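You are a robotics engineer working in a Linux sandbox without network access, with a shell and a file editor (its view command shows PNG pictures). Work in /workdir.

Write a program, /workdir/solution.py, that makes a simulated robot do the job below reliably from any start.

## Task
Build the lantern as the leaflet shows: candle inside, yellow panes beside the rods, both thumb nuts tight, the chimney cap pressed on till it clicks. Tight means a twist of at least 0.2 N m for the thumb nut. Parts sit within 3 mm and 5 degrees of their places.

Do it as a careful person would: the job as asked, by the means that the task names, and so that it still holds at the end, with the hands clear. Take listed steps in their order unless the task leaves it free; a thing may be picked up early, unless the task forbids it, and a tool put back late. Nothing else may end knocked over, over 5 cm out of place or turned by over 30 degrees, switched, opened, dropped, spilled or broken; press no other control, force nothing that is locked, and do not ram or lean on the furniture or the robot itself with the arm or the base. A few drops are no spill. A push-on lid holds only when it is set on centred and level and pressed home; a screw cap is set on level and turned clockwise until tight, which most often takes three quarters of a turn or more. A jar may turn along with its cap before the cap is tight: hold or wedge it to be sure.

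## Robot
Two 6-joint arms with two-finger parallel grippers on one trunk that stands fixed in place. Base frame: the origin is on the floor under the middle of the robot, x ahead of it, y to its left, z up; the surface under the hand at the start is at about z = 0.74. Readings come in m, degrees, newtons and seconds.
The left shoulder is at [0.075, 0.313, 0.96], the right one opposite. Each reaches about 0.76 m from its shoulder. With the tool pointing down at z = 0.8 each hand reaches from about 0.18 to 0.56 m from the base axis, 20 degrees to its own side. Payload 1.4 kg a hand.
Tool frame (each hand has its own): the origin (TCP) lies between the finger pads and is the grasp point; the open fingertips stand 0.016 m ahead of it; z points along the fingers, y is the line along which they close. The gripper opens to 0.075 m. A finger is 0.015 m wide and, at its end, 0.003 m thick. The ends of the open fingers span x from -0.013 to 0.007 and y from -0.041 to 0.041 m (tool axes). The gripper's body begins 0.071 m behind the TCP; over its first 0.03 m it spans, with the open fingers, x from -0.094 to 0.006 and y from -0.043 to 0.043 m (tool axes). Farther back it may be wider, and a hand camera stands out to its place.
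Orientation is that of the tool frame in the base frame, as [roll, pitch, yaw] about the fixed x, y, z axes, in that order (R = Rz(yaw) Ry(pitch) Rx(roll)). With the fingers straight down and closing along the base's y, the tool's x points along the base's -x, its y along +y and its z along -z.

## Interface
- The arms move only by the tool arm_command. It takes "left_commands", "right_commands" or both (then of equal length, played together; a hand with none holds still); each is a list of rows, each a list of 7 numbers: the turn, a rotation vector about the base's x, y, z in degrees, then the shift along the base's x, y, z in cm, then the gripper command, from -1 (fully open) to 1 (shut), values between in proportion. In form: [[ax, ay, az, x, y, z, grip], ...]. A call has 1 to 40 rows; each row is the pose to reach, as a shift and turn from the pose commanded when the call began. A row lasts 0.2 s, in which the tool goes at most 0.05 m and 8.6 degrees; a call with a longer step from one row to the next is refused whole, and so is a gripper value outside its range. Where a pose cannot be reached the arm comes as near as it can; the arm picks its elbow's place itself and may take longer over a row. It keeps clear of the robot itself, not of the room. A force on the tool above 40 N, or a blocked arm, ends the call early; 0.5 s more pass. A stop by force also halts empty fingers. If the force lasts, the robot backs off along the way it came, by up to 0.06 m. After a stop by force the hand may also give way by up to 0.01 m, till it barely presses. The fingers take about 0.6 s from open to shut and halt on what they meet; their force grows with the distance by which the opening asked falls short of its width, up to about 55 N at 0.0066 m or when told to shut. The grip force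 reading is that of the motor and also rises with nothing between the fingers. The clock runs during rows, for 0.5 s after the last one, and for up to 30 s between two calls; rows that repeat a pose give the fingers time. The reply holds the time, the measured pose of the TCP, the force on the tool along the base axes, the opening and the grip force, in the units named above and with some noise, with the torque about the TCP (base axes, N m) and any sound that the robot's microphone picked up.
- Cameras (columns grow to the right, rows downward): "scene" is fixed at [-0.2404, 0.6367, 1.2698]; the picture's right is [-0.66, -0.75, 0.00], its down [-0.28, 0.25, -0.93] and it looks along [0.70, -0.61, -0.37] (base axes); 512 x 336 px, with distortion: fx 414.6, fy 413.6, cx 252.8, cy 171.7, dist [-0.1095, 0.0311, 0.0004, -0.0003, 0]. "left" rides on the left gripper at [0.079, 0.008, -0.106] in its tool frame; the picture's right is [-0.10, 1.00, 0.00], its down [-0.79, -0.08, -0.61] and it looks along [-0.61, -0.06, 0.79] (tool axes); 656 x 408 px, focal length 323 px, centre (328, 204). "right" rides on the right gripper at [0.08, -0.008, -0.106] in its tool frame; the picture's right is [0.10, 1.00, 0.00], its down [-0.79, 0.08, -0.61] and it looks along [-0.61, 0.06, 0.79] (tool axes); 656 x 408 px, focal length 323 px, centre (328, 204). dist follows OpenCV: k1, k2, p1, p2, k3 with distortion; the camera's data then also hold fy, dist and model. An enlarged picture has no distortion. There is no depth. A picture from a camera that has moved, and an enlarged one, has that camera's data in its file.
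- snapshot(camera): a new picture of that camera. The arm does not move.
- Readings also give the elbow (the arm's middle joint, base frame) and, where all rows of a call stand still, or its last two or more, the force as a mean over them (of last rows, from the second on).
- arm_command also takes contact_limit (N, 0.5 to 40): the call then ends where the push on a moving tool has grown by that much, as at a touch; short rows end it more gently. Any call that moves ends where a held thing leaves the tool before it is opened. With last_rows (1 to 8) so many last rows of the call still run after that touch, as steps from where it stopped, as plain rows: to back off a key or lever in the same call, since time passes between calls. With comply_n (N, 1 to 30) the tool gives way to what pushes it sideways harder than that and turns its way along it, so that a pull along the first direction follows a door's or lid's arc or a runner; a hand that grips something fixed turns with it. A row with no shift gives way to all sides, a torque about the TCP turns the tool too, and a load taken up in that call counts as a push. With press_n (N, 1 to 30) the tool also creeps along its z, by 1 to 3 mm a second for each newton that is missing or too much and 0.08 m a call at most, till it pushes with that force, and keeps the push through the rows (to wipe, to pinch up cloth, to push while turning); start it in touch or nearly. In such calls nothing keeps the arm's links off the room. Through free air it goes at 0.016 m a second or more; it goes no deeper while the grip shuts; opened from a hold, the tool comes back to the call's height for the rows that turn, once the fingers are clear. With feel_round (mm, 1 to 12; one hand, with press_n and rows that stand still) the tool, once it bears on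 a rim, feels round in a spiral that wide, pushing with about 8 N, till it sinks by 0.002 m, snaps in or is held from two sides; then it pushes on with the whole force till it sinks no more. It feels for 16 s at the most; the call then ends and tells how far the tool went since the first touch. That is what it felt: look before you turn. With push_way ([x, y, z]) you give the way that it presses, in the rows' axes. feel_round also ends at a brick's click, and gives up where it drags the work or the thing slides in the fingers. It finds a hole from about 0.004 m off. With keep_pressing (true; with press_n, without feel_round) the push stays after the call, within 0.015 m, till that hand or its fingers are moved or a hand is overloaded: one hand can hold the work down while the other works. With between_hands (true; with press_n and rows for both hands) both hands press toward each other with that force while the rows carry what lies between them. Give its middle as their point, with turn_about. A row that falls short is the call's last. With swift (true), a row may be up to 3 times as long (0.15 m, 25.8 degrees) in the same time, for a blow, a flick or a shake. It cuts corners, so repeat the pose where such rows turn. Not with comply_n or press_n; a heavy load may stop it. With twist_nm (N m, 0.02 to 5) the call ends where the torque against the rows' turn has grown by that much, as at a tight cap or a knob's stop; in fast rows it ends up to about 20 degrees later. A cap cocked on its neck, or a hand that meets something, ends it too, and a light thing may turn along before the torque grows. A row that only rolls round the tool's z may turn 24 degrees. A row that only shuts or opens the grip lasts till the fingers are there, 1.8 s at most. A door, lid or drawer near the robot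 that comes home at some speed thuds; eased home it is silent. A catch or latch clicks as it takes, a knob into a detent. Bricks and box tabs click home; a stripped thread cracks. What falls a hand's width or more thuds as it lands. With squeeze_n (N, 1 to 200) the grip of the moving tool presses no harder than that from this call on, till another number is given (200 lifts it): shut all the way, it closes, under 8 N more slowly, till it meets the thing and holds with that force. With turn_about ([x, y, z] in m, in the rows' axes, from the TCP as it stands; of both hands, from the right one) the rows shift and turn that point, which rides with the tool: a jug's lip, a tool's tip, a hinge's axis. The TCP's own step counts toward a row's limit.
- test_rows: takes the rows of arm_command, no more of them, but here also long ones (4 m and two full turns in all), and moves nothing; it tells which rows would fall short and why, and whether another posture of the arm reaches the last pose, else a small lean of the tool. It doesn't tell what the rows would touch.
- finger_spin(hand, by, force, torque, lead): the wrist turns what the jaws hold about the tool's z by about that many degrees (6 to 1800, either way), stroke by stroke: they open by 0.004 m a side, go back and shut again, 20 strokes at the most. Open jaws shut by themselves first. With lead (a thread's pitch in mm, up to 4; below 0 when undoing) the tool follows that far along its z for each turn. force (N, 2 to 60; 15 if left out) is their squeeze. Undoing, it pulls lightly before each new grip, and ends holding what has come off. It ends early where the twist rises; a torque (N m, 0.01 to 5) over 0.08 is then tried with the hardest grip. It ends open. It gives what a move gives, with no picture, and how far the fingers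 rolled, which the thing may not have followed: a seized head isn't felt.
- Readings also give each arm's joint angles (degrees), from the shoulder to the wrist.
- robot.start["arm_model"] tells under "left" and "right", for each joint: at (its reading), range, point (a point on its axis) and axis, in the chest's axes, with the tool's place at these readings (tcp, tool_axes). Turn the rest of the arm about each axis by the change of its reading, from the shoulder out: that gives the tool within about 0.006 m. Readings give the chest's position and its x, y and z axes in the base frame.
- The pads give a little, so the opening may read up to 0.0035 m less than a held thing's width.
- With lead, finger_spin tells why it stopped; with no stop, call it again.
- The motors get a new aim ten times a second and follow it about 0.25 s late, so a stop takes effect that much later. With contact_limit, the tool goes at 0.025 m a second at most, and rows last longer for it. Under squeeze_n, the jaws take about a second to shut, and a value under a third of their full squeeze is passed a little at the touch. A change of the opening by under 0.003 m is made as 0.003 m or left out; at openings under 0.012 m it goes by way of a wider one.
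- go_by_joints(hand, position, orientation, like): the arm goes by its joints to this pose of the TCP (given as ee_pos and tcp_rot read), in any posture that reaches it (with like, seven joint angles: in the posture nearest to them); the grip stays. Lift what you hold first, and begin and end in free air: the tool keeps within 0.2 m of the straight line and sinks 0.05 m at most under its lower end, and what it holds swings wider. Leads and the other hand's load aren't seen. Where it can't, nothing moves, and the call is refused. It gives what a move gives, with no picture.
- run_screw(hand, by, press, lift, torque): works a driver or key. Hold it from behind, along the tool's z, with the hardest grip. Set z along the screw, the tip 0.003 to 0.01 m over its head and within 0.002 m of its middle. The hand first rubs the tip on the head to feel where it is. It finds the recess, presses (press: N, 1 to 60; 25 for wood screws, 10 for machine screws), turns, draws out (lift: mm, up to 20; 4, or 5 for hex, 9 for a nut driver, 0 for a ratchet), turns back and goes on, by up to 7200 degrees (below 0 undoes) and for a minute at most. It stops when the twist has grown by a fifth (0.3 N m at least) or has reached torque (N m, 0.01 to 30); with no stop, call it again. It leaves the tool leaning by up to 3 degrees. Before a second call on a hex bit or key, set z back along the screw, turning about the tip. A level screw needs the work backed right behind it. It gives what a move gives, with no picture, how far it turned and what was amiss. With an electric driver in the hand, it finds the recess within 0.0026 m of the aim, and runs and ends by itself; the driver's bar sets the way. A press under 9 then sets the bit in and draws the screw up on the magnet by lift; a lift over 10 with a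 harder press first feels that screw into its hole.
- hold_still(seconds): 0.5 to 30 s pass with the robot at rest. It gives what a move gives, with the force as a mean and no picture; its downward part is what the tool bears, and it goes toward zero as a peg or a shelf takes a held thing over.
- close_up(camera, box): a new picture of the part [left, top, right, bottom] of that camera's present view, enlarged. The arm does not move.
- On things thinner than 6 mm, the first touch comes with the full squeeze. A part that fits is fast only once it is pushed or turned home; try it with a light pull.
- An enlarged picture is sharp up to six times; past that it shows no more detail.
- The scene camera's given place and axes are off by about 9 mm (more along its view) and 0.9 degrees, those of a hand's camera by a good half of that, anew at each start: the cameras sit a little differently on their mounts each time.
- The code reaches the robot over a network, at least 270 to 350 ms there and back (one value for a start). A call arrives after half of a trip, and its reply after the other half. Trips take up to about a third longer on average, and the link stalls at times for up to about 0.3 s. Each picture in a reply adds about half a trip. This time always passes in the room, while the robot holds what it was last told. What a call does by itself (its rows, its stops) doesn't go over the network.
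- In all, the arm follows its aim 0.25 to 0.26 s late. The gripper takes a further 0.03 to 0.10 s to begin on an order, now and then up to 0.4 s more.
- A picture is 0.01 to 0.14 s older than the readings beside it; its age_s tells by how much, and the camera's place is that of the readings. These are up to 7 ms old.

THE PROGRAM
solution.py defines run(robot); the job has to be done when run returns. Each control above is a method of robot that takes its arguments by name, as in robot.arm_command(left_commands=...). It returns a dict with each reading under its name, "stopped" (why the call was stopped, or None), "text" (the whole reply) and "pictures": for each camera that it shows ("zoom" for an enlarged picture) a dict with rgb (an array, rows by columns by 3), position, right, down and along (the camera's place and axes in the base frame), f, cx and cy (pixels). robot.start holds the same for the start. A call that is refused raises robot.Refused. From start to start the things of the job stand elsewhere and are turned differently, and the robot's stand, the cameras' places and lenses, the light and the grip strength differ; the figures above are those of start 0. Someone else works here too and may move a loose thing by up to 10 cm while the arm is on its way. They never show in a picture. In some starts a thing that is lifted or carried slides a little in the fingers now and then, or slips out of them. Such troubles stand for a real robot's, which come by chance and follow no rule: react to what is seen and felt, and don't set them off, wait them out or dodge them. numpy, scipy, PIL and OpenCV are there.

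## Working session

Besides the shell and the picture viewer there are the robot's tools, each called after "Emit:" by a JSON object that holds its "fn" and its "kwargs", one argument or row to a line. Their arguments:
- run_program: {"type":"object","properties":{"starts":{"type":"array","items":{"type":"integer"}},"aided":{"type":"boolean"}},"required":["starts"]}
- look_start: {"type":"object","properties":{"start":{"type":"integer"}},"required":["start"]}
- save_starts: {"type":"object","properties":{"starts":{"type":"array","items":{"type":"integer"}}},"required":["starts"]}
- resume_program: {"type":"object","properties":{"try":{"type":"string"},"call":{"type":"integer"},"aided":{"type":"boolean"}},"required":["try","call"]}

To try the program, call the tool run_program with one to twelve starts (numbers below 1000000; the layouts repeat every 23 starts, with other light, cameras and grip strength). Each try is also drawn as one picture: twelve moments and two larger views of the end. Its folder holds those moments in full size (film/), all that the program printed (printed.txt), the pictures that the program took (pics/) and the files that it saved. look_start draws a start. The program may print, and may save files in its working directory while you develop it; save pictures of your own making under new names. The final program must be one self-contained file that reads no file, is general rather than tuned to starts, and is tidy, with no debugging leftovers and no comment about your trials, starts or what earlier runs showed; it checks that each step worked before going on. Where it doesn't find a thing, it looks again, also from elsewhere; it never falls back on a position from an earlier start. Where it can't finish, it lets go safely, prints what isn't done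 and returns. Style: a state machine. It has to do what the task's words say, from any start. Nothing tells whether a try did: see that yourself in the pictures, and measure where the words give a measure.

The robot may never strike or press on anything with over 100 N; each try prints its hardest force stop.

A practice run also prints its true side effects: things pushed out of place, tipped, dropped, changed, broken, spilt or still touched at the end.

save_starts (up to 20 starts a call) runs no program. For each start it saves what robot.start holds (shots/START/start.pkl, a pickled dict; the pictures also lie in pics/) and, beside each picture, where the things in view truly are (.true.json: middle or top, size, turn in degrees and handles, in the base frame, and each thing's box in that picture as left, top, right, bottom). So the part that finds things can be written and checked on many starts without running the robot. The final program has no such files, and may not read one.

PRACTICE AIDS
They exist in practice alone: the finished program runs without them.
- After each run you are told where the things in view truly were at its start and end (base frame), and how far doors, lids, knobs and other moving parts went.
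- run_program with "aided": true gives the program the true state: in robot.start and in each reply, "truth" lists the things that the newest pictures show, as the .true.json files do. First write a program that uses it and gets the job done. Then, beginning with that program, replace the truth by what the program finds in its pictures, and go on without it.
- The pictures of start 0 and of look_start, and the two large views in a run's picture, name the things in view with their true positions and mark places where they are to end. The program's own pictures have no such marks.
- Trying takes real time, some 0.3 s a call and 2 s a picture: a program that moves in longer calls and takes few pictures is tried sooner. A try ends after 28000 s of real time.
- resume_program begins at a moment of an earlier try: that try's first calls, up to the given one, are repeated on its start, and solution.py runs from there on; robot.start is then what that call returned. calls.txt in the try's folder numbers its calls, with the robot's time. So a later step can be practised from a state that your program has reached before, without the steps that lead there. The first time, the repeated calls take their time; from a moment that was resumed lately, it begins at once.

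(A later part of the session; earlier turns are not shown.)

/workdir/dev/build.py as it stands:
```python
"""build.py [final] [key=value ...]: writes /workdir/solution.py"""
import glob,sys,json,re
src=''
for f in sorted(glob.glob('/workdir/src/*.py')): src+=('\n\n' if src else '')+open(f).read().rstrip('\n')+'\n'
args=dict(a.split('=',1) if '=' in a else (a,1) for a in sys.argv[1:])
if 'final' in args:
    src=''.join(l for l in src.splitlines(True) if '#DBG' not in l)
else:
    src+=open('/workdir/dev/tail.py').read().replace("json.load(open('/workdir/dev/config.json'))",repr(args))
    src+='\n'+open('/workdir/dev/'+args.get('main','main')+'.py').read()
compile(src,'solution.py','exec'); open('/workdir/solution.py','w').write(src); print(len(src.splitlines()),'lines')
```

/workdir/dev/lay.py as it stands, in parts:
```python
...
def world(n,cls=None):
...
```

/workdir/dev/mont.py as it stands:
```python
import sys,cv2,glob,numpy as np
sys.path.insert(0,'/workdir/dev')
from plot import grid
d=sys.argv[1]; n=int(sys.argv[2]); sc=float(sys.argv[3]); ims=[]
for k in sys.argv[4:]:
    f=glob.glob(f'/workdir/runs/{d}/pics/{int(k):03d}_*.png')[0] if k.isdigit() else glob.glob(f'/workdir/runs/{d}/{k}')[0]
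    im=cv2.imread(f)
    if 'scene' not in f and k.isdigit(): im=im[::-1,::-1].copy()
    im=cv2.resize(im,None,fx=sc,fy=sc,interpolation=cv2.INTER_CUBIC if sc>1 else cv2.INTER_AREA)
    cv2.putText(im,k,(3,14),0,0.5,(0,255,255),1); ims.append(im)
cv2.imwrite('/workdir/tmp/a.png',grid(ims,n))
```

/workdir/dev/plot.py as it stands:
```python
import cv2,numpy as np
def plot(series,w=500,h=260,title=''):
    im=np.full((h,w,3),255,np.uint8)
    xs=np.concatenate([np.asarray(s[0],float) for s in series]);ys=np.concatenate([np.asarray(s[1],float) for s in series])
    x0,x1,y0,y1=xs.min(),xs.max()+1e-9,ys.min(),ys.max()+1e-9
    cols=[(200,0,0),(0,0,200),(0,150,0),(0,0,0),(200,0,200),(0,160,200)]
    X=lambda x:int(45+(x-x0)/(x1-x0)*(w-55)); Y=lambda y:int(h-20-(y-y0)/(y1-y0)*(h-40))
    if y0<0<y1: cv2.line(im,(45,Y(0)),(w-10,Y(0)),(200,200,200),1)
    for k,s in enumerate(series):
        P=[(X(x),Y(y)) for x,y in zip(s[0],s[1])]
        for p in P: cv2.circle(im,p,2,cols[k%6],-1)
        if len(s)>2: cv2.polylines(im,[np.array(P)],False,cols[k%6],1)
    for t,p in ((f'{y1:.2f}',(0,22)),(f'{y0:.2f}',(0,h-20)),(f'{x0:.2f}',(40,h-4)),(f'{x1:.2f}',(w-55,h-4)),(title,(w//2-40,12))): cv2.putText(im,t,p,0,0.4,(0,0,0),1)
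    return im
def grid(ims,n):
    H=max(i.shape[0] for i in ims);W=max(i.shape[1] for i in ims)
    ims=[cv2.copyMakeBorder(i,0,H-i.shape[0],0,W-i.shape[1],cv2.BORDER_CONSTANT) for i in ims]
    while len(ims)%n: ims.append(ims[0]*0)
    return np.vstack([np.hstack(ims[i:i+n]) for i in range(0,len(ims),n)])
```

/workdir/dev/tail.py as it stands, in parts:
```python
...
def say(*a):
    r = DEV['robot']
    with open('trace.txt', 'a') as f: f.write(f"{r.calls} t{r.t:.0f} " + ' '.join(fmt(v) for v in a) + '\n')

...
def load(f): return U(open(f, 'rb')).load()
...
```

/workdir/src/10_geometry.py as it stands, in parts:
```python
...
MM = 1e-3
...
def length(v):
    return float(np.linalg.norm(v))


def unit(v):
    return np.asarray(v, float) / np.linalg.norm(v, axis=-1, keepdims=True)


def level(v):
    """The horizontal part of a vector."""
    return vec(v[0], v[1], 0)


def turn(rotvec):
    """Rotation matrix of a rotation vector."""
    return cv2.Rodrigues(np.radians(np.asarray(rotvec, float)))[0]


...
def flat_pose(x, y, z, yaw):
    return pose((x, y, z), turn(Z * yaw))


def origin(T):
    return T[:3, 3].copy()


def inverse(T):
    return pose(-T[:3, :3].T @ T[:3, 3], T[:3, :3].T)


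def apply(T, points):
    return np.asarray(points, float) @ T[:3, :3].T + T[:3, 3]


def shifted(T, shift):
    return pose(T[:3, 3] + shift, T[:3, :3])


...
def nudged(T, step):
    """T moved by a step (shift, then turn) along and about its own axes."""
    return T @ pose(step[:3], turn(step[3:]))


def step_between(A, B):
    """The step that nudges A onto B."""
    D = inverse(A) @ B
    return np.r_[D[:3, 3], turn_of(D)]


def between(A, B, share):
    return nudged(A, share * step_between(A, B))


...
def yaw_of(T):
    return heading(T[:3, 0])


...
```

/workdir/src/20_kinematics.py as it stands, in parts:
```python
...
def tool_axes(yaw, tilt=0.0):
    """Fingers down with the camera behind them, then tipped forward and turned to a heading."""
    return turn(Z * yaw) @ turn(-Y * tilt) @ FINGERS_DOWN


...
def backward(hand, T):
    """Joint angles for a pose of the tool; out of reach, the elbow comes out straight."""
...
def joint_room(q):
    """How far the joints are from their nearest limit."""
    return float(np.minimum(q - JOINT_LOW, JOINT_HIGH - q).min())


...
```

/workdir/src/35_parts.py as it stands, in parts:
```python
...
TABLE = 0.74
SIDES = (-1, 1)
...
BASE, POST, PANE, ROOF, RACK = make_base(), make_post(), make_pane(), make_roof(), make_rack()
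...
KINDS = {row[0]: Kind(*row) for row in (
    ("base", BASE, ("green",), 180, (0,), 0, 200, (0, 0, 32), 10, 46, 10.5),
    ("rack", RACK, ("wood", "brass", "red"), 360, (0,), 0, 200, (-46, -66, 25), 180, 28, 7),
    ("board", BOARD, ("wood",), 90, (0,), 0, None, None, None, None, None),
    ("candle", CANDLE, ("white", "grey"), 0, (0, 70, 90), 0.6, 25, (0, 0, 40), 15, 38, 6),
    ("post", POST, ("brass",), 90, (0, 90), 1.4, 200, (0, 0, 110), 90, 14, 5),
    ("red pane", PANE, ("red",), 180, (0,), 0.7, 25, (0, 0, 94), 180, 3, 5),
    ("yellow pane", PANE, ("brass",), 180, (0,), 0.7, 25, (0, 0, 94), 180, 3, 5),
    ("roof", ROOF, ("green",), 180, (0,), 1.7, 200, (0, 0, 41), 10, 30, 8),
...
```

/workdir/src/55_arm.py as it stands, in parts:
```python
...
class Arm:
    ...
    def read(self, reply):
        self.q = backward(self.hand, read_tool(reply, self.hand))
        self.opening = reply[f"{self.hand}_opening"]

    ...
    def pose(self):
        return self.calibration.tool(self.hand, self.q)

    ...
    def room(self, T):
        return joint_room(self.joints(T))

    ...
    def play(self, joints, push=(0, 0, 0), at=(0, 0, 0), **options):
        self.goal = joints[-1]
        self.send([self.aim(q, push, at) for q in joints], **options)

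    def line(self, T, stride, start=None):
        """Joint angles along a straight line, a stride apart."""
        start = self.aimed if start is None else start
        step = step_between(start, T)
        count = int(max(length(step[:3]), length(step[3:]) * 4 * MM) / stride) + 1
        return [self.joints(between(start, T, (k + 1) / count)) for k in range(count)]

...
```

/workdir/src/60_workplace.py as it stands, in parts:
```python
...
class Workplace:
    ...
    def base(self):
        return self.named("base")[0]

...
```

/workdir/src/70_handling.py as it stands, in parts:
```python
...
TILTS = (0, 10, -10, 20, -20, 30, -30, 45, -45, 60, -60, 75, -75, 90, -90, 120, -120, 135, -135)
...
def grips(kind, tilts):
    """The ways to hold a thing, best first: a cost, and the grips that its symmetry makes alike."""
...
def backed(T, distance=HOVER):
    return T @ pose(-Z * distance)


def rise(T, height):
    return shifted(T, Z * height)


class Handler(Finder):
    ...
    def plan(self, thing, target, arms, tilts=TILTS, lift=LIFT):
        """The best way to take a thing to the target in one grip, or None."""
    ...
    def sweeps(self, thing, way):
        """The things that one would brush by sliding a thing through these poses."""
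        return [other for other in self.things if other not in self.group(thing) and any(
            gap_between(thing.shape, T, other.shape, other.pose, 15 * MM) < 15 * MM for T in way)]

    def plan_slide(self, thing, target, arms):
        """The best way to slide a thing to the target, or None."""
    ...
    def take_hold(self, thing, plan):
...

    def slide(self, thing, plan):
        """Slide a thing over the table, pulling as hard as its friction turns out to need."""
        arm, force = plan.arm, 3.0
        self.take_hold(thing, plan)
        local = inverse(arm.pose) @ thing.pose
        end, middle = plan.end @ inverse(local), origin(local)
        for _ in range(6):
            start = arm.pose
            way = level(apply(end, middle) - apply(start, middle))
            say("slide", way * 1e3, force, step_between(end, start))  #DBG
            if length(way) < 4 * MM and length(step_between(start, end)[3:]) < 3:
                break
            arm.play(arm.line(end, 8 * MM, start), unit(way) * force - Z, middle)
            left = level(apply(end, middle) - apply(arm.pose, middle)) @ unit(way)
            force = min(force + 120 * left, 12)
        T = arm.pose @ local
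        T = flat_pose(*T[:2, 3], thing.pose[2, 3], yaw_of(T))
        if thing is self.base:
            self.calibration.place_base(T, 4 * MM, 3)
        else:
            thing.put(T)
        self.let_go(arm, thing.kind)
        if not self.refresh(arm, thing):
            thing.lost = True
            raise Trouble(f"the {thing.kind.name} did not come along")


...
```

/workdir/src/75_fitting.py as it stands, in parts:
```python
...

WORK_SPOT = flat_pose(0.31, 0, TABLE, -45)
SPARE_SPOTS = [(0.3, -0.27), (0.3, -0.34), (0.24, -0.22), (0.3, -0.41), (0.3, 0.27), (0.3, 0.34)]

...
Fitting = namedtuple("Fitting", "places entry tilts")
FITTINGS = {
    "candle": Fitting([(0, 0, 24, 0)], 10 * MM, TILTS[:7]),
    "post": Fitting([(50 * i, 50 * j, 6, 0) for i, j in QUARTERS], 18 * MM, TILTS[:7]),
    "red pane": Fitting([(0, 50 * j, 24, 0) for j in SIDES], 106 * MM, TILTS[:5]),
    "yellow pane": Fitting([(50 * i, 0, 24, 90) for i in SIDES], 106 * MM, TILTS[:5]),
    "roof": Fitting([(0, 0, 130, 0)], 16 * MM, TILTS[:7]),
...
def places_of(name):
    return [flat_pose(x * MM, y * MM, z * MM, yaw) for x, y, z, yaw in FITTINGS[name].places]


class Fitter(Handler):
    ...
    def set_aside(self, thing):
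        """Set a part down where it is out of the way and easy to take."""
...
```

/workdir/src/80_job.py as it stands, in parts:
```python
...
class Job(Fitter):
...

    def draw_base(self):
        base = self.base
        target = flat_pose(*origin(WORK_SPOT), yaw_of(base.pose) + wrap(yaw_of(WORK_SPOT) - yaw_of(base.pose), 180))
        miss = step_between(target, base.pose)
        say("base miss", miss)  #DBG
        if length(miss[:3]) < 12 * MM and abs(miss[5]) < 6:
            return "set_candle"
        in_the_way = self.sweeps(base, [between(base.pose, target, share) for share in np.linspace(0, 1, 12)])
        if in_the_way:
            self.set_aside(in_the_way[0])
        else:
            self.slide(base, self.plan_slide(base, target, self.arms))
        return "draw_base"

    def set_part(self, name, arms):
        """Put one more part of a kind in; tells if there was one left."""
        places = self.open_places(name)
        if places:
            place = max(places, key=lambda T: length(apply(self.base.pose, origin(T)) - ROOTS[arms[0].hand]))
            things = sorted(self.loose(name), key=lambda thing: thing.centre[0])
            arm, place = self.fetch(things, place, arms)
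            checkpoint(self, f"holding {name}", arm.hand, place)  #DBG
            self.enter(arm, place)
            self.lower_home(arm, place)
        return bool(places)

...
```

```bash
cd /workdir && cat > t <<'E'
#!/bin/bash
# t [n] [run]: tail of the newest trace
d=${2:-$(ls -d /workdir/runs/* | tail -1)}; echo $d; tail -n ${1:-60} $d/trace.txt | grep -v '^    \|^  File' | cut -c1-${W:-260}
E
chmod +x t; ./t; ls runs/018_start0/pics | grep png
```

```text
/workdir/runs/018_start0
58 t136 anchor share 0.95 n 614 [[481.   76.2 740.6] yaw 74.0 lean 0.1] [ 0.06 -0.45  0.62 -0.05 -0.08  0.  ] 
60 t140 in [3.32 0.14 2.37 0.09 0.61 0.03] 0.0122
61 t146 spread [ 0.41  0.02  0.41 -0.19  0.13  0.23] 0.0292
64 t150 seg 12.47 [-24.6699  -5.3913   0.    ] [-20.34  13.72  -0.27  -1.83  -4.34   2.08] 0.0315 F [-12.9  -5.   -2.1] [-5.16, 2.5, 3.52, 2.6, -1.93, 0.85] [[467.3  63.3 744.2] yaw 86.9 lean 4.8] [0.474, 0.068, 0.813] 78
66 t152 seg 14.73 [-22.817   -3.8064   0.    ] [-20.12   6.98   1.29  -0.56  -4.18   0.28] 0.0332 F [-13.4  -7.2  -3.5] [-6.22, 2.83, 3.47, 2.98, -2.29, 0.57] [[449.1  49.6 747.1] yaw 99.6 lean 7.8] [0.454, 0.055, 0.813] 80
68 t155 seg 16.49 [-13.6435 -13.8827   0.    ] [-8.93 10.76  2.4  -2.12 -1.78 -0.94] 0.0444 F [-16.2  -9.4  -3.3] [-7.54, 2.71, 3.54, 2.28, -2.75, 0.26] [[416.2  46.9 745.3] yaw 112.1 lean 7.6] [0.433, 0.039, 0.813] 81
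70 t158 seg 17.11 [-6.8114 -0.0603  0.    ] [-4.23 -1.8   0.23  0.58 -0.56 -1.35] 0.0445 F [-16.1  -8.5  -3.2] [-7.2, 2.52, 3.27, 2.15, -2.78, 0.0] [[378.5  26.9 743.9] yaw 122.4 lean 5.0] [0.403, 0.016, 0.813] 81
72 t160 seg 17.32 [-4.9515  6.8909  0.    ] [ 4.   -7.05 -2.79  1.63 -1.81  6.05] 0.0427 F [-12.7  -3.3  -3.7] [-4.79, 2.62, 3.29, 2.53, -3.23, 0.73] [[334.8   1.5 743.5] yaw 124.1 lean 3.7] [0.357, -0.006, 0.813] 71
74 t163 seg 16.23 [10.8925 -0.3414  0.    ] [ 9.6   4.87 -3.82 -0.22 -1.92 11.38] 0.0411 F [-9.6  3.6 -5.8] [-2.07, 3.81, 4.74, 2.71, -2.81, 1.25] [[299.8   1.7 742.3] yaw 123.9 lean 2.9] [0.324, -0.011, 0.814] 65
76 t166 seg 7.889 [-83.6352  -6.2606   0.    ] [-76.89 -28.55  -5.26   5.28 -15.52  -7.51] 0.0452 F [ 1.7 -0.9 -0.4] [0.21, -0.13, -0.57, -0.08, -0.05, 0.04] [[402.2   6.8 761. ] yaw 140.3 lean 16.8] [0.327, -0.01, 0.813] 67
76 t166 ===== done
076_zoom.png
081_left.png
083_left.png
085_left.png
088_left.png
090_left.png
092_left.png
094_left.png
097_left.png
```

```bash
cd /workdir && python3 dev/mont.py 018_start0 3 0.65 81 83 85 88 92 94; grep -v snapshot runs/018_start0/replies.txt | cut -c1-330 | sed 's/left_//g' | tail -10
```

```text
#59 arm_command {'commands': 6} t: 138.8 | ee_pos: [0.4813, 0.0746, 0.786] | tcp_rot: [180.0, 10.7, 145.6] | force: [-3.8, 2.6, 0.2] | moment: [0.05, 0.08, -0.03] | opening: 0.0122 | gripper_force: 0.1 | joint angles: [28.3, 55.4, 0.0, 66.7, 47.3, 88.9, -6.0] | right_ee_pos: [0.3085, -0.26
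#60 arm_command {'commands': 2} t: 140.0 | ee_pos: [0.4804, 0.0751, 0.782] | tcp_rot: [180.0, 10.4, 145.5] | force: [2.2, -0.6, 2.4] | moment: [-0.03, -0.06, -0.02] | opening: 0.0122 | gripper_force: 0.0 | joint angles: [28.4, 55.7, 0.0, 67.1, 46.8, 88.9, -6.0] | right_ee_pos: [0.3085, -0.
#61 arm_command {'commands': 4, 'squeeze_n': 40} t: 146.4 | ee_pos: [0.4824, 0.0735, 0.7845] | tcp_rot: [179.7, 10.9, 145.3] | force: [2.7, -2.0, 3.1] | mean force: [2.33, -1.12, 3.03] | moment: [-0.01, 0.16, 0.0] | opening: 0.0292 | gripper_force: 0.0 | joint angles: [28.4, 55.7, 0.0
#63 arm_command {'commands': 9} t: 149.6 | ee_pos: [0.4651, 0.0594, 0.7882] | tcp_rot: [177.9, 15.3, 157.9] | force: [12.4, 6.3, 4.7] | moment: [0.11, -0.18, -0.27] | opening: 0.0315 | gripper_force: 0.1 | joint angles: [31.5, 49.4, 0.0, 77.8, 38.0, 94.5, 9.1] | right_ee_pos: [0.3088, -0.2
#65 arm_command {'commands': 7} t: 152.4 | ee_pos: [0.4458, 0.0453, 0.7912] | tcp_rot: [178.7, 18.7, 170.9] | force: [16.2, 3.0, 0.5] | moment: [0.08, -0.18, -0.25] | opening: 0.0332 | gripper_force: 0.1 | joint angles: [34.5, 45.0, 0.0, 85.4, 33.1, 99.1, 24.3] | right_ee_pos: [0.3088, -0.
#67 arm_command {'commands': 6} t: 154.9 | ee_pos: [0.4163, 0.042, 0.7894] | tcp_rot: [178.5, 18.3, -176.7] | force: [9.5, 11.8, 6.2] | moment: [0.11, -0.34, 0.22] | opening: 0.0444 | gripper_force: 0.0 | joint angles: [37.2, 42.2, 0.0, 90.6, 34.1, 103.0, 39.2] | right_ee_pos: [0.3089, -0.
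#69 arm_command {'commands': 6} t: 157.6 | ee_pos: [0.3783, 0.0209, 0.7877] | tcp_rot: [-179.0, 15.7, -165.7] | force: [11.3, 12.8, 4.5] | moment: [-0.37, 0.14, 0.18] | opening: 0.0445 | gripper_force: 0.1 | joint angles: [41.3, 40.1, 0.0, 94.4, 35.6, 102.3, 54.4] | right_ee_pos: [0.3089, 
#71 arm_command {'commands': 6} t: 160.1 | ee_pos: [0.3389, -0.0042, 0.7875] | tcp_rot: [-178.1, 15.0, -163.0] | force: [11.3, 5.4, 5.4] | moment: [1.33, 0.17, -0.74] | opening: 0.0427 | gripper_force: 0.1 | joint angles: [47.2, 38.2, 0.0, 97.9, 35.5, 102.6, 63.0] | right_ee_pos: [0.3089, 
#73 arm_command {'commands': 6} t: 162.7 | ee_pos: [0.2992, -0.0071, 0.7869] | tcp_rot: [178.9, 12.0, -165.1] | force: [14.8, -6.4, 9.4] | moment: [2.66, -0.22, -1.32] | opening: 0.0411 | gripper_force: 0.0 | joint angles: [51.1, 37.1, 0.0, 99.8, 39.2, 101.4, 65.8] | right_ee_pos: [0.3089,
#75 arm_command {'commands': 11} t: 166.2 | ee_pos: [0.3919, -0.0012, 0.8037] | tcp_rot: [-170.0, 24.9, -143.9] | force: [-3.8, 5.4, 0.0] | moment: [0.03, -0.01, -0.06] | opening: 0.0452 | gripper_force: 0.0 | joint angles: [45.4, 37.0, 0.0, 97.4, 31.0, 112.6, 76.3] | right_ee_pos: [0.309,
```

View /workdir/tmp/a.png

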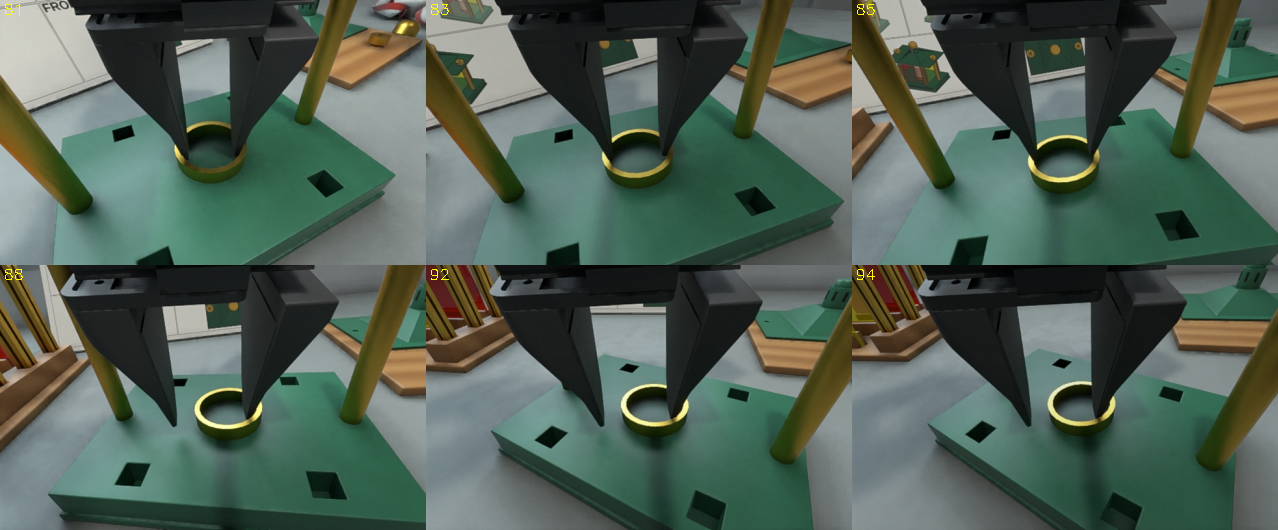

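```bash
cd /workdir/dev && cat > f2.py <<'E'
from lay import *
w=world(0,Job)
def best(arm,name,B,tilts=None,stroke=0):
    kind,f=KINDS[name],FITTINGS[name]; out=[]
    for P in places_of(name):
        b=-99
        for tilt in tilts or f.tilts:
            for side in range(0,360,kind.sides if kind.sides>15 else 15):
                R=tool_axes(side,tilt); G=pose((kind.hold-R[:,2]*kind.depth)*MM,R); T=B@P@G
                ps=[T,rise(T,f.entry+.015),backed(T)]
                if stroke: ps+=[T@pose(R=turn(Z*s)) for s in(-stroke,stroke)]
                b=max(b,min(joint_room(backward(arm,p)) for p in ps))
        out.append(b)
    return out
for yaw in (-45,-60,-75,-90,-105,-115,-125):
    rows=[]
    for x in (.27,.29,.31,.33):
        for y in (-.06,-.04,-.02,0,.02,.04):
            B=flat_pose(x,y,TABLE,yaw)
            if apply(B,BASE.corners)[:,0].min()<.18: continue
            r=[min(best('left','red pane',B,(0,10,-10))),min(best('left','yellow pane',B,(0,10,-10))),min(best('right','nut',B,stroke=30))]
            rows.append((round(min(r)),x,y,np.round(r).tolist()))
    rows.sort(reverse=True); print(yaw,rows[:4])
print([round(yaw_of(world(n).base.pose)) for n in range(23)])
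E
python3 f2.py; cd ..; python3 - <<'E'
import pickle,numpy as np
st=pickle.load(open('/workdir/shots/0/start.pkl','rb'))
for j in st['arm_model']['left']['joints'] if 'joints' in st['arm_model']['left'] else [st['arm_model']['left']]: print(j)
E
```

```text
-45 [(1, 0.31, 0.04, [16.0, 1.0, 6.0]), (-1, 0.31, 0.02, [14.0, -1.0, 8.0]), (-2, 0.33, 0.04, [14.0, -2.0, 4.0]), (-3, 0.31, 0, [12.0, -3.0, 11.0])]
-60 [(4, 0.29, 0.02, [15.0, 4.0, 7.0]), (3, 0.31, 0.02, [13.0, 3.0, 4.0]), (3, 0.29, 0.04, [16.0, 7.0, 3.0]), (1, 0.33, 0.02, [11.0, 1.0, 3.0])]
-75 [(7, 0.27, 0, [13.0, 7.0, 9.0]), (6, 0.29, 0, [11.0, 7.0, 6.0]), (6, 0.27, 0.02, [14.0, 10.0, 6.0]), (4, 0.31, 0, [8.0, 6.0, 4.0])]
-90 [(6, 0.27, 0, [10.0, 6.0, 6.0]), (6, 0.27, -0.02, [8.0, 6.0, 9.0]), (5, 0.27, -0.04, [5.0, 7.0, 12.0]), (4, 0.29, 0, [8.0, 4.0, 4.0])]
-105 [(4, 0.27, 0, [7.0, 9.0, 4.0]), (4, 0.27, -0.02, [4.0, 6.0, 8.0]), (3, 0.29, 0, [4.0, 8.0, 3.0]), (2, 0.31, -0.02, [2.0, 2.0, 4.0])]
-115 [(6, 0.29, -0.02, [7.0, 7.0, 6.0]), (3, 0.31, -0.02, [4.0, 4.0, 3.0]), (2, 0.29, 0, [9.0, 10.0, 2.0]), (2, 0.29, -0.04, [5.0, 2.0, 8.0])]
-125 [(3, 0.29, -0.02, [3.0, 9.0, 6.0]), (2, 0.29, 0, [5.0, 12.0, 2.0]), (0, 0.29, -0.04, [0.0, 5.0, 8.0]), (-1, 0.31, -0.02, [-1.0, 7.0, 2.0])]
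[-106, -76, -111, -108, -102, -76, -61, -76, -76, -109, -124, -79, -77, -92, -100, -105, -79, -78, -98, -85, -97, -92, -84]
{'at': [-40.26, 3.67, 0.0, 104.22, 71.47, 90.81, -40.17], 'range': [[-148.0, 173.0], [-88.0, 118.0], [0.0, 0.0], [2.0, 175.0], [-88.0, 88.0], [2.0, 178.0], [-118.0, 118.0]], 'point': [[0.06, 0.3, -0.0409], [0.0753, 0.3129, 0.0], [0.0753, 0.3129, 0.0], [0.0882, 0.3238, 0.2635], [0.2802, 0.4864, 0.2453], [0.3109, 0.5125, 0.1718], [0.2808, 0.4876, 0.136]], 'axis': [[0.0, 0.0, -1.0], [-0.6462, 0.7632, 0.0], [0.0, 0.0, 0.0], [-0.6462, 0.7632, 0.0], [-0.6462, 0.7632, 0.0], [0.7631, 0.6462, 0.0112], [0.0006, -0.018, 0.9998]], 'slides': [False, False, False, False, False, False, False], 'tcp': [0.2367, 0.4899, 0.0051], 'tool_axes': [[-1.0, -0.0016, 0.0006], [-0.0016, 0.9998, 0.018], [-0.0006, 0.018, -0.9998]]}
```

```bash
cd /workdir/dev && cat > f2.py <<'E'
from lay import *
def best(arm,name,B,tilts=None,stroke=0,deeper=0):
    kind,f=KINDS[name],FITTINGS[name]; out=[]
    for P in places_of(name):
        b=-99
        for tilt in tilts or f.tilts:
            for side in range(0,360,kind.sides if kind.sides>15 else 15):
                R=tool_axes(side,tilt); G=pose((kind.hold-Z*deeper-R[:,2]*kind.depth)*MM,R); T=B@P@G
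                ps=[T,rise(T,f.entry+.012)]
                if stroke: ps+=[T@pose(R=turn(Z*s)) for s in(-stroke,stroke)]
                b=max(b,min(joint_room(backward(arm,p)) for p in ps))
        out.append(b)
    return np.array(out)
for yaw in (-60,-75,-90,-105,-115,-125):
  for x in (.28,.30):
    rows=[]
    for y in (-.02,0,.02,.04,.06):
            B=flat_pose(x,y,TABLE,yaw)
            if apply(B,BASE.corners)[:,0].min()<.178: continue
            nr,nl=best('right','nut',B,stroke=45),best('left','nut',B,stroke=45)
            r=[min(best('left','red pane',B,TILTS[:7],deeper=8)),min(best('left','yellow pane',B,TILTS[:7],deeper=8)),min(nr),min(np.maximum(nr,nl)),best('right','cap',B)[0]]
            rows.append(f"y{y} {[int(v) for v in r]}")
    print(yaw,x,*rows)
E
python3 f2.py
```

```text
-60 0.28
-60 0.3 y-0.02 [32, 0, 14, 20, 12] y0 [31, 4, 11, 19, 11] y0.02 [30, 8, 7, 17, 9] y0.04 [30, 11, 2, 16, 7] y0.06 [27, 14, -16, 14, 5]
-75 0.28 y-0.02 [31, 14, 13, 23, 12] y0 [31, 17, 10, 22, 12] y0.02 [29, 19, 6, 20, 10] y0.04 [25, 21, -2, 20, 8] y0.06 [22, 21, -16, 18, 6]
-75 0.3 y-0.02 [30, 15, 11, 22, 12] y0 [30, 18, 7, 21, 11] y0.02 [31, 20, 3, 20, 9] y0.04 [28, 19, -11, 18, 7] y0.06 [25, 21, -16, 16, 5]
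-90 0.28 y-0.02 [29, 21, 11, 22, 12] y0 [29, 23, 7, 23, 12] y0.02 [28, 26, 2, 22, 10] y0.04 [24, 24, -16, 21, 8] y0.06 [20, 20, -16, 19, 6]
-90 0.3 y-0.02 [29, 21, 9, 20, 12] y0 [28, 24, 4, 22, 11] y0.02 [28, 26, -8, 20, 9] y0.04 [27, 27, -16, 20, 7] y0.06 [23, 23, -16, 18, 5]
-105 0.28 y-0.02 [25, 28, 9, 20, 12] y0 [25, 29, 4, 22, 12] y0.02 [25, 28, -3, 23, 10] y0.04 [24, 24, -16, 22, 8] y0.06 [20, 21, -16, 20, 6]
-105 0.3 y-0.02 [22, 29, 7, 20, 12] y0 [22, 29, 0, 21, 11] y0.02 [22, 30, -16, 22, 9] y0.04 [22, 28, -16, 21, 7] y0.06 [21, 25, -16, 19, 5]
-115 0.28 y-0.02 [18, 29, 8, 20, 13] y0 [18, 30, 4, 21, 12] y0.02 [20, 29, -5, 21, 10] y0.04 [21, 25, -16, 22, 9] y0.06 [20, 22, -16, 21, 7]
-115 0.3 y-0.02 [16, 29, 5, 18, 12] y0 [19, 30, -1, 19, 10] y0.02 [20, 31, -16, 21, 9] y0.04 [19, 29, -16, 21, 7] y0.06 [18, 26, -16, 20, 5]
-125 0.28
-125 0.3 y-0.02 [11, 30, 5, 16, 12] y0 [11, 31, -1, 18, 10] y0.02 [11, 30, -16, 19, 9] y0.04 [11, 30, -16, 20, 7] y0.06 [10, 28, -16, 20, 4]
```

```bash
cd /workdir
cat > dev/ed.py <<'E'
def sub(f,a,b):
    f='/workdir/'+f if '/' in f else __import__('glob').glob(f'/workdir/src/{f}*')[0]
    s=open(f).read(); assert s.count(a)==1,(f,s.count(a),a); open(f,'w').write(s.replace(a,b))
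def cut(f,a,b,new):
    """replace from a up to (not including) b; b None = end"""
    f=__import__('glob').glob(f'/workdir/src/{f}*')[0]
    s=open(f).read(); assert s.count(a)==1,(f,s.count(a),a); i=s.index(a); j=len(s) if b is None else s.index(b,i+1)
    open(f,'w').write(s[:i]+new+s[j:])
E
cd dev && python3 - <<'E'
from ed import *
cut('70','    def slide(self','        T = arm.pose @ local','''    def slide(self, thing, plan):
        """Slide a thing over the table, pulling as hard as its friction turns out to need."""
        arm, force = plan.arm, thing.kind.weight
        self.take_hold(thing, plan)
        local = inverse(arm.pose) @ thing.pose
        end, middle = plan.end @ inverse(local), apply(local, Z * thing.kind.hold[2] * MM)
        for _ in range(12):
            start = arm.pose
            way = level(apply(end, middle) - apply(start, middle))
            if length(way) < 5 * MM:
                break
            goal = between(start, end, min(1, 40 * MM / length(way)))
            goal = nudged(goal, step_between(goal, end) * (0, 0, 0, 1, 1, 0))
            goal[2, 3] = end[2, 3]
            arm.play(arm.line(goal, 8 * MM, start), unit(way) * force - Z, middle)
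            lag = (apply(goal, middle) - apply(arm.pose, middle)) @ unit(way)
            force = float(np.clip(force + 110 * lag, 0, 22))
            say("slide", way * 1e3, force, step_between(goal, arm.pose), arm.opening)  #DBG
''')
sub('35','("base", BASE, ("green",), 180, (0,), 0, 200, (0, 0, 32), 10, 46, 10.5)','("base", BASE, ("green",), 180, (0,), 12, 200, (0, 0, 32), 10, 46, 10.5)')
sub('35','360, (0,), 0, 200,','360, (0,), 5, 200,')
sub('35','''0.7, 25, (0, 0, 94), 180, 3, 5),
    ("yellow pane", PANE, ("brass",), 180, (0,), 0.7, 25, (0, 0, 94), 180, 3, 5),''','''0.7, 25, (0, 0, 88), 180, 3, 5),
    ("yellow pane", PANE, ("brass",), 180, (0,), 0.7, 25, (0, 0, 88), 180, 3, 5),''')
sub('75','''106 * MM, TILTS[:5]),
    "yellow pane": Fitting([(50 * i, 0, 24, 90) for i in SIDES], 106 * MM, TILTS[:5]),''','''106 * MM, TILTS[:7]),
    "yellow pane": Fitting([(50 * i, 0, 24, 90) for i in SIDES], 106 * MM, TILTS[:7]),''')
sub('75','WORK_SPOT = flat_pose(0.31, 0, TABLE, -45)\n','')
cut('80','    def draw_base(self):','    def set_part','''    def headroom(self, T):
        """The joints' room at the hardest of the places, if the base stood at T."""
        return min(max(arm.room(rise(T @ place @ G, FITTINGS[name].entry + 12 * MM))
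                       for _, alike in grips(KINDS[name], FITTINGS[name].tilts) for G in alike)
                   for name, arm in (("red pane", self.left), ("yellow pane", self.left),
                                     ("nut", self.right), ("cap", self.right))
                   for place in places_of(name))

    def work_spot(self):
        """The place for the base, turned as it is, at which the hands work best."""
        turned_only = flat_pose(0, 0, TABLE, yaw_of(self.base.pose))
        x = max(0.28, 0.19 - apply(turned_only, BASE.corners)[:, 0].min())
        return max((shifted(turned_only, (x, y, 0)) for y in np.arange(-0.02, 0.05, 0.02)),
                   key=lambda T: min(self.headroom(T), 8) - 20 * T[1, 3])

    def draw_base(self):
        base = self.base
        way = origin(self.work_spot()) - origin(base.pose)
        say("base miss", way * 1e3, self.headroom(base.pose))  #DBG
        if length(way) < 12 * MM:
            return "set_candle"
        target = shifted(base.pose, way * X if abs(way[0]) > 0.03 else way)
        in_the_way = self.sweeps(base, [between(base.pose, target, share) for share in np.linspace(0, 1, 12)])
        if in_the_way:
            self.set_aside(in_the_way[0])
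        else:
            self.slide(base, self.plan_slide(base, target, self.arms))
        return "draw_base"

''')
E
cd ..; python3 dev/build.py ck=016_start0/ck/56 until=set_posts
```

```text
1991 lines
```

Emit:
{"fn": "resume_program", "kwargs": {
  "try": "runs/016_start0",
  "call": 56,
  "aided": true
}}

```text
start 0: the program ran to its end; ended at 151 s after 8 calls; force stops 0; side effects: lamp base is still touched; picture: runs/019_start0/film.png
truly, at the start (base frame, m): lantern base middle [0.486, 0.076, 0.813], turned -106.0 degrees; grooved post middle [0.591, 0.258, 0.812], turned -90.0 degrees; grooved post middle [0.545, 0.258, 0.812], turned -90.0 degrees; grooved post middle [0.499, 0.258, 0.812], turned -90.0 degrees; grooved post middle [0.453, 0.258, 0.812], turned -90.0 degrees; red glass pane middle [0.589, 0.364, 0.802], turned -90.0 degrees; red glass pane middle [0.543, 0.364, 0.802], turned -90.0 degrees; yellow glass pane middle [0.5, 0.364, 0.802], turned -90.0 degrees; yellow glass pane middle [0.454, 0.364, 0.802], turned -90.0 degrees; pillar candle middle [0.371, -0.104, 0.77], turned -67.0 degrees; lantern roof middle [0.603, -0.239, 0.781], turned -95.0 degrees; thumb nut middle [0.39, -0.193, 0.747], turned 150.0 degrees; thumb nut middle [0.491, -0.257, 0.757], turned 85.0 degrees; chimney cap middle [0.479, -0.353, 0.757], turned 7.0 degrees; teal t-shirt middle [0.503, 0.589, 0.772], its own corners (two of the hem, then the upper outer ends) [[0.424, 0.585, 0.741], [0.496, 0.593, 0.741], [0.552, 0.491, 0.741], [0.448, 0.666, 0.741]], the middle of its top edge [0.587, 0.567, 0.745], 20% lying open; square parts board middle [0.568, -0.236, 0.745], turned -95.0 degrees
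truly, at the end (base frame, m): lantern base middle [0.434, 0.069, 0.813], turned -114.0 degrees; grooved post middle [0.591, 0.258, 0.812], turned -90.0 degrees; grooved post middle [0.545, 0.258, 0.812], turned -90.0 degrees; grooved post middle [0.499, 0.258, 0.812], turned -90.0 degrees; grooved post middle [0.453, 0.258, 0.812], turned -90.0 degrees; red glass pane middle [0.589, 0.364, 0.802], turned -90.0 degrees; red glass pane middle [0.543, 0.364, 0.802], turned -90.0 degrees; yellow glass pane middle [0.5, 0.364, 0.802], turned -90.0 degrees; yellow glass pane middle [0.454, 0.364, 0.802], turned -90.0 degrees; pillar candle middle [0.306, -0.27, 0.77], turned -98.0 degrees; lantern roof middle [0.603, -0.239, 0.781], turned -95.0 degrees; thumb nut middle [0.39, -0.193, 0.747], turned 150.0 degrees; thumb nut middle [0.491, -0.257, 0.757], turned 85.0 degrees; chimney cap middle [0.479, -0.353, 0.757], turned 7.0 degrees; pane stand middle [0.522, 0.324, 0.757], turned -90.0 degrees; square parts board middle [0.568, -0.236, 0.745], turned -95.0 degrees
```

```bash
cd /workdir && ./t
```

```text
/workdir/runs/019_start0
56 t126 ===== draw_base
56 t126 base miss [-200.2867  -96.2435    0.    ] -16.78
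58 t137 anchor share 0.95 n 594 [[480.8  76.2 740.8] yaw 74.1 lean 0.1] [-0.04 -0.2   0.83  0.11  0.01  0.03] 
59 t142 at grasp [ 0.67 -2.31 -1.99  0.19 -0.37  0.27]
61 t144 shut 0.0452 [-1.49  0.19 -1.82  0.   -0.36  0.16]
62 t147 slide [-200.7182    0.1413    0.    ] 14.1 [-16.2  -10.17   2.15   2.83  -3.65   0.46] 0.0454
63 t148 slide [-179.7967    6.5047    0.    ] 16.55 [-19.45  -9.09   2.53   1.97  -4.9    2.11] 0.0452
64 t151 Traceback (most recent call last):
<run_path>.Trouble: the left arm stopped: stopped in row 5 (left hand): the arm was blocked; the commanded pose is now the measured one
```

```bash
cd /workdir && cat > r <<'E'
#!/bin/bash
# r [n] hand [run]: tail of the newest replies, one hand
d=${3:-$(ls -d /workdir/runs/* | tail -1)}; h=${2:-left}; o=right; [ $h = right ] && o=left
grep -v 'snapshot\|close_up' $d/replies.txt | tail -n ${1:-6} | sed -E "s/\| ${o}_[^|]*//g; s/${h}_//g; s/\| tcp_rot[^|]*//" | cut -c1-${W:-420}
E
chmod +x r; ./r 5; ./r 12 left runs/017_start0
```

```text
#60 arm_command {'commands': 1, 'squeeze_n': 200} t: 143.2 | ee_pos: [0.4863, 0.0729, 0.7845] | force: [0.5, 0.0, 0.3] | moment: [0.17, 0.05, -0.01] | opening: 0.0452 | gripper_force: 55.0 | joint angles: [24.8, 66.6, 0.0, 46.2, 66.2, 90.4, 40.1] 
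#61 arm_command {'commands': 2} t: 144.4 | ee_pos: [0.4864, 0.0729, 0.7845] | force: [-0.6, 0.0, 1.1] | mean force: [0.63, -0.29, 0.31] | moment: [0.1, 0.0, 0.01] | opening: 0.0452 | gripper_force: 55.2 | joint angles: [24.8, 66.6, 0.0, 46.2, 66.2, 90.4, 40.1] 
#62 arm_command {'commands': 7} t: 146.6 | ee_pos: [0.4648, 0.0666, 0.7825] | force: [13.1, -1.3, 1.6] | moment: [0.19, -0.08, -0.03] | opening: 0.0454 | gripper_force: 54.7 | joint angles: [26.6, 55.4, 0.0, 67.9, 50.9, 90.6, 41.4] 
#63 arm_command {'commands': 5} t: 148.5 | ee_pos: [0.446, 0.0635, 0.7821] | force: [13.2, -0.5, 2.5] | moment: [0.43, -0.28, -0.21] | opening: 0.0452 | gripper_force: 55.4 | joint angles: [28.6, 51.5, 0.0, 75.3, 47.0, 92.1, 41.3] 
#64 arm_command {'commands': 5} t: 150.8 | ee_pos: [0.4273, 0.0627, 0.7823] | force: [-0.2, 0.9, 0.0] | moment: [0.09, -0.26, -0.08] | opening: 0.0451 | gripper_force: 53.7 | joint angles: [30.1, 48.3, 0.0, 81.2, 44.3, 92.6, 40.7] | stops so far: 1 | stopped in row 5 (left hand): the arm was blocked; the commanded pose is now the measured one
#61 arm_command {'commands': 2} t: 142.4 | ee_pos: [0.483, 0.0731, 0.7875] | force: [-0.3, -0.1, -0.2] | mean force: [-0.78, 0.39, 0.26] | moment: [0.03, -0.01, 0.01] | opening: 0.0456 | gripper_force: 55.0 | joint angles: [28.3, 55.4, 0.0, 66.4, 47.2, 88.8, -6.0] 
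#62 arm_command {'commands': 7} t: 144.7 | ee_pos: [0.4775, 0.0697, 0.7874] | force: [7.3, 5.7, 0.3] | moment: [-0.13, -0.03, -0.34] | opening: 0.0451 | gripper_force: 52.0 | joint angles: [29.1, 52.1, 0.0, 72.7, 41.7, 91.2, 1.5] 
#64 arm_command {'commands': 6} t: 147.2 | ee_pos: [0.4704, 0.0657, 0.7866] | force: [9.6, 5.3, 1.5] | moment: [-0.23, -0.08, -0.52] | opening: 0.0451 | gripper_force: 52.1 | joint angles: [30.2, 49.7, 0.0, 77.7, 37.6, 93.2, 7.2] 
#66 arm_command {'commands': 6} t: 149.7 | ee_pos: [0.4595, 0.0597, 0.7851] | force: [9.6, 6.5, 1.4] | moment: [-0.26, -0.1, -0.35] | opening: 0.0452 | gripper_force: 53.5 | joint angles: [31.4, 47.7, 0.0, 81.7, 34.9, 94.5, 13.6] 
#68 arm_command {'commands': 6} t: 152.2 | ee_pos: [0.4464, 0.0519, 0.7833] | force: [10.3, 6.9, 1.4] | moment: [0.01, -0.1, -0.26] | opening: 0.0456 | gripper_force: 54.9 | joint angles: [32.8, 46.0, 0.0, 85.3, 33.0, 95.6, 20.4] 
#70 arm_command {'commands': 6} t: 154.7 | ee_pos: [0.4318, 0.0435, 0.7826] | force: [9.1, 6.5, 1.7] | moment: [0.17, -0.24, -0.22] | opening: 0.0457 | gripper_force: 54.9 | joint angles: [34.5, 44.5, 0.0, 88.2, 31.9, 96.6, 26.9] 
#72 arm_command {'commands': 6} t: 157.2 | ee_pos: [0.4167, 0.0339, 0.7828] | force: [11.2, 4.5, 3.0] | moment: [0.46, -0.22, -0.22] | opening: 0.0457 | gripper_force: 54.6 | joint angles: [36.7, 43.3, 0.0, 90.4, 31.7, 98.1, 33.0] 
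#74 arm_command {'commands': 6} t: 159.7 | ee_pos: [0.4017, 0.0251, 0.783] | force: [11.9, 5.3, 2.5] | moment: [0.4, -0.21, -0.22] | opening: 0.0459 | gripper_force: 54.7 | joint angles: [38.7, 41.9, 0.0, 92.8, 31.2, 99.2, 38.8] 
#76 arm_command {'commands': 6} t: 162.2 | ee_pos: [0.3815, 0.0156, 0.7833] | force: [12.4, 3.3, 2.9] | moment: [0.58, -0.3, -0.14] | opening: 0.0457 | gripper_force: 54.9 | joint angles: [41.2, 40.6, 0.0, 95.1, 31.7, 100.0, 45.7] 
#78 arm_command {'commands': 6} t: 164.7 | ee_pos: [0.3618, 0.007, 0.7834] | force: [10.2, 6.8, 3.1] | moment: [0.43, -0.41, -0.09] | opening: 0.0451 | gripper_force: 52.5 | joint angles: [43.3, 39.5, 0.0, 96.9, 32.8, 99.8, 53.1] 
#80 arm_command {'commands': 7} t: 167.4 | ee_pos: [0.3372, -0.0034, 0.7839] | force: [12.2, 4.2, 1.8] | moment: [0.62, -0.14, 0.06] | opening: 0.0442 | gripper_force: 47.6 | joint angles: [45.7, 38.6, 0.0, 98.2, 34.9, 98.5, 62.0] 
#82 arm_command {'commands': 8} t: 169.9 | ee_pos: [0.2512, -0.0049, 0.7808] | force: [0.9, -2.3, -0.2] | moment: [0.0, -0.02, 0.03] | opening: 0.0 | gripper_force: 42.6 | joint angles: [50.4, 38.6, 0.0, 101.2, 43.8, 87.9, 67.3] | stopped in row 4 (left hand): the held thing left the tool; the commanded pose is now the measured one
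```

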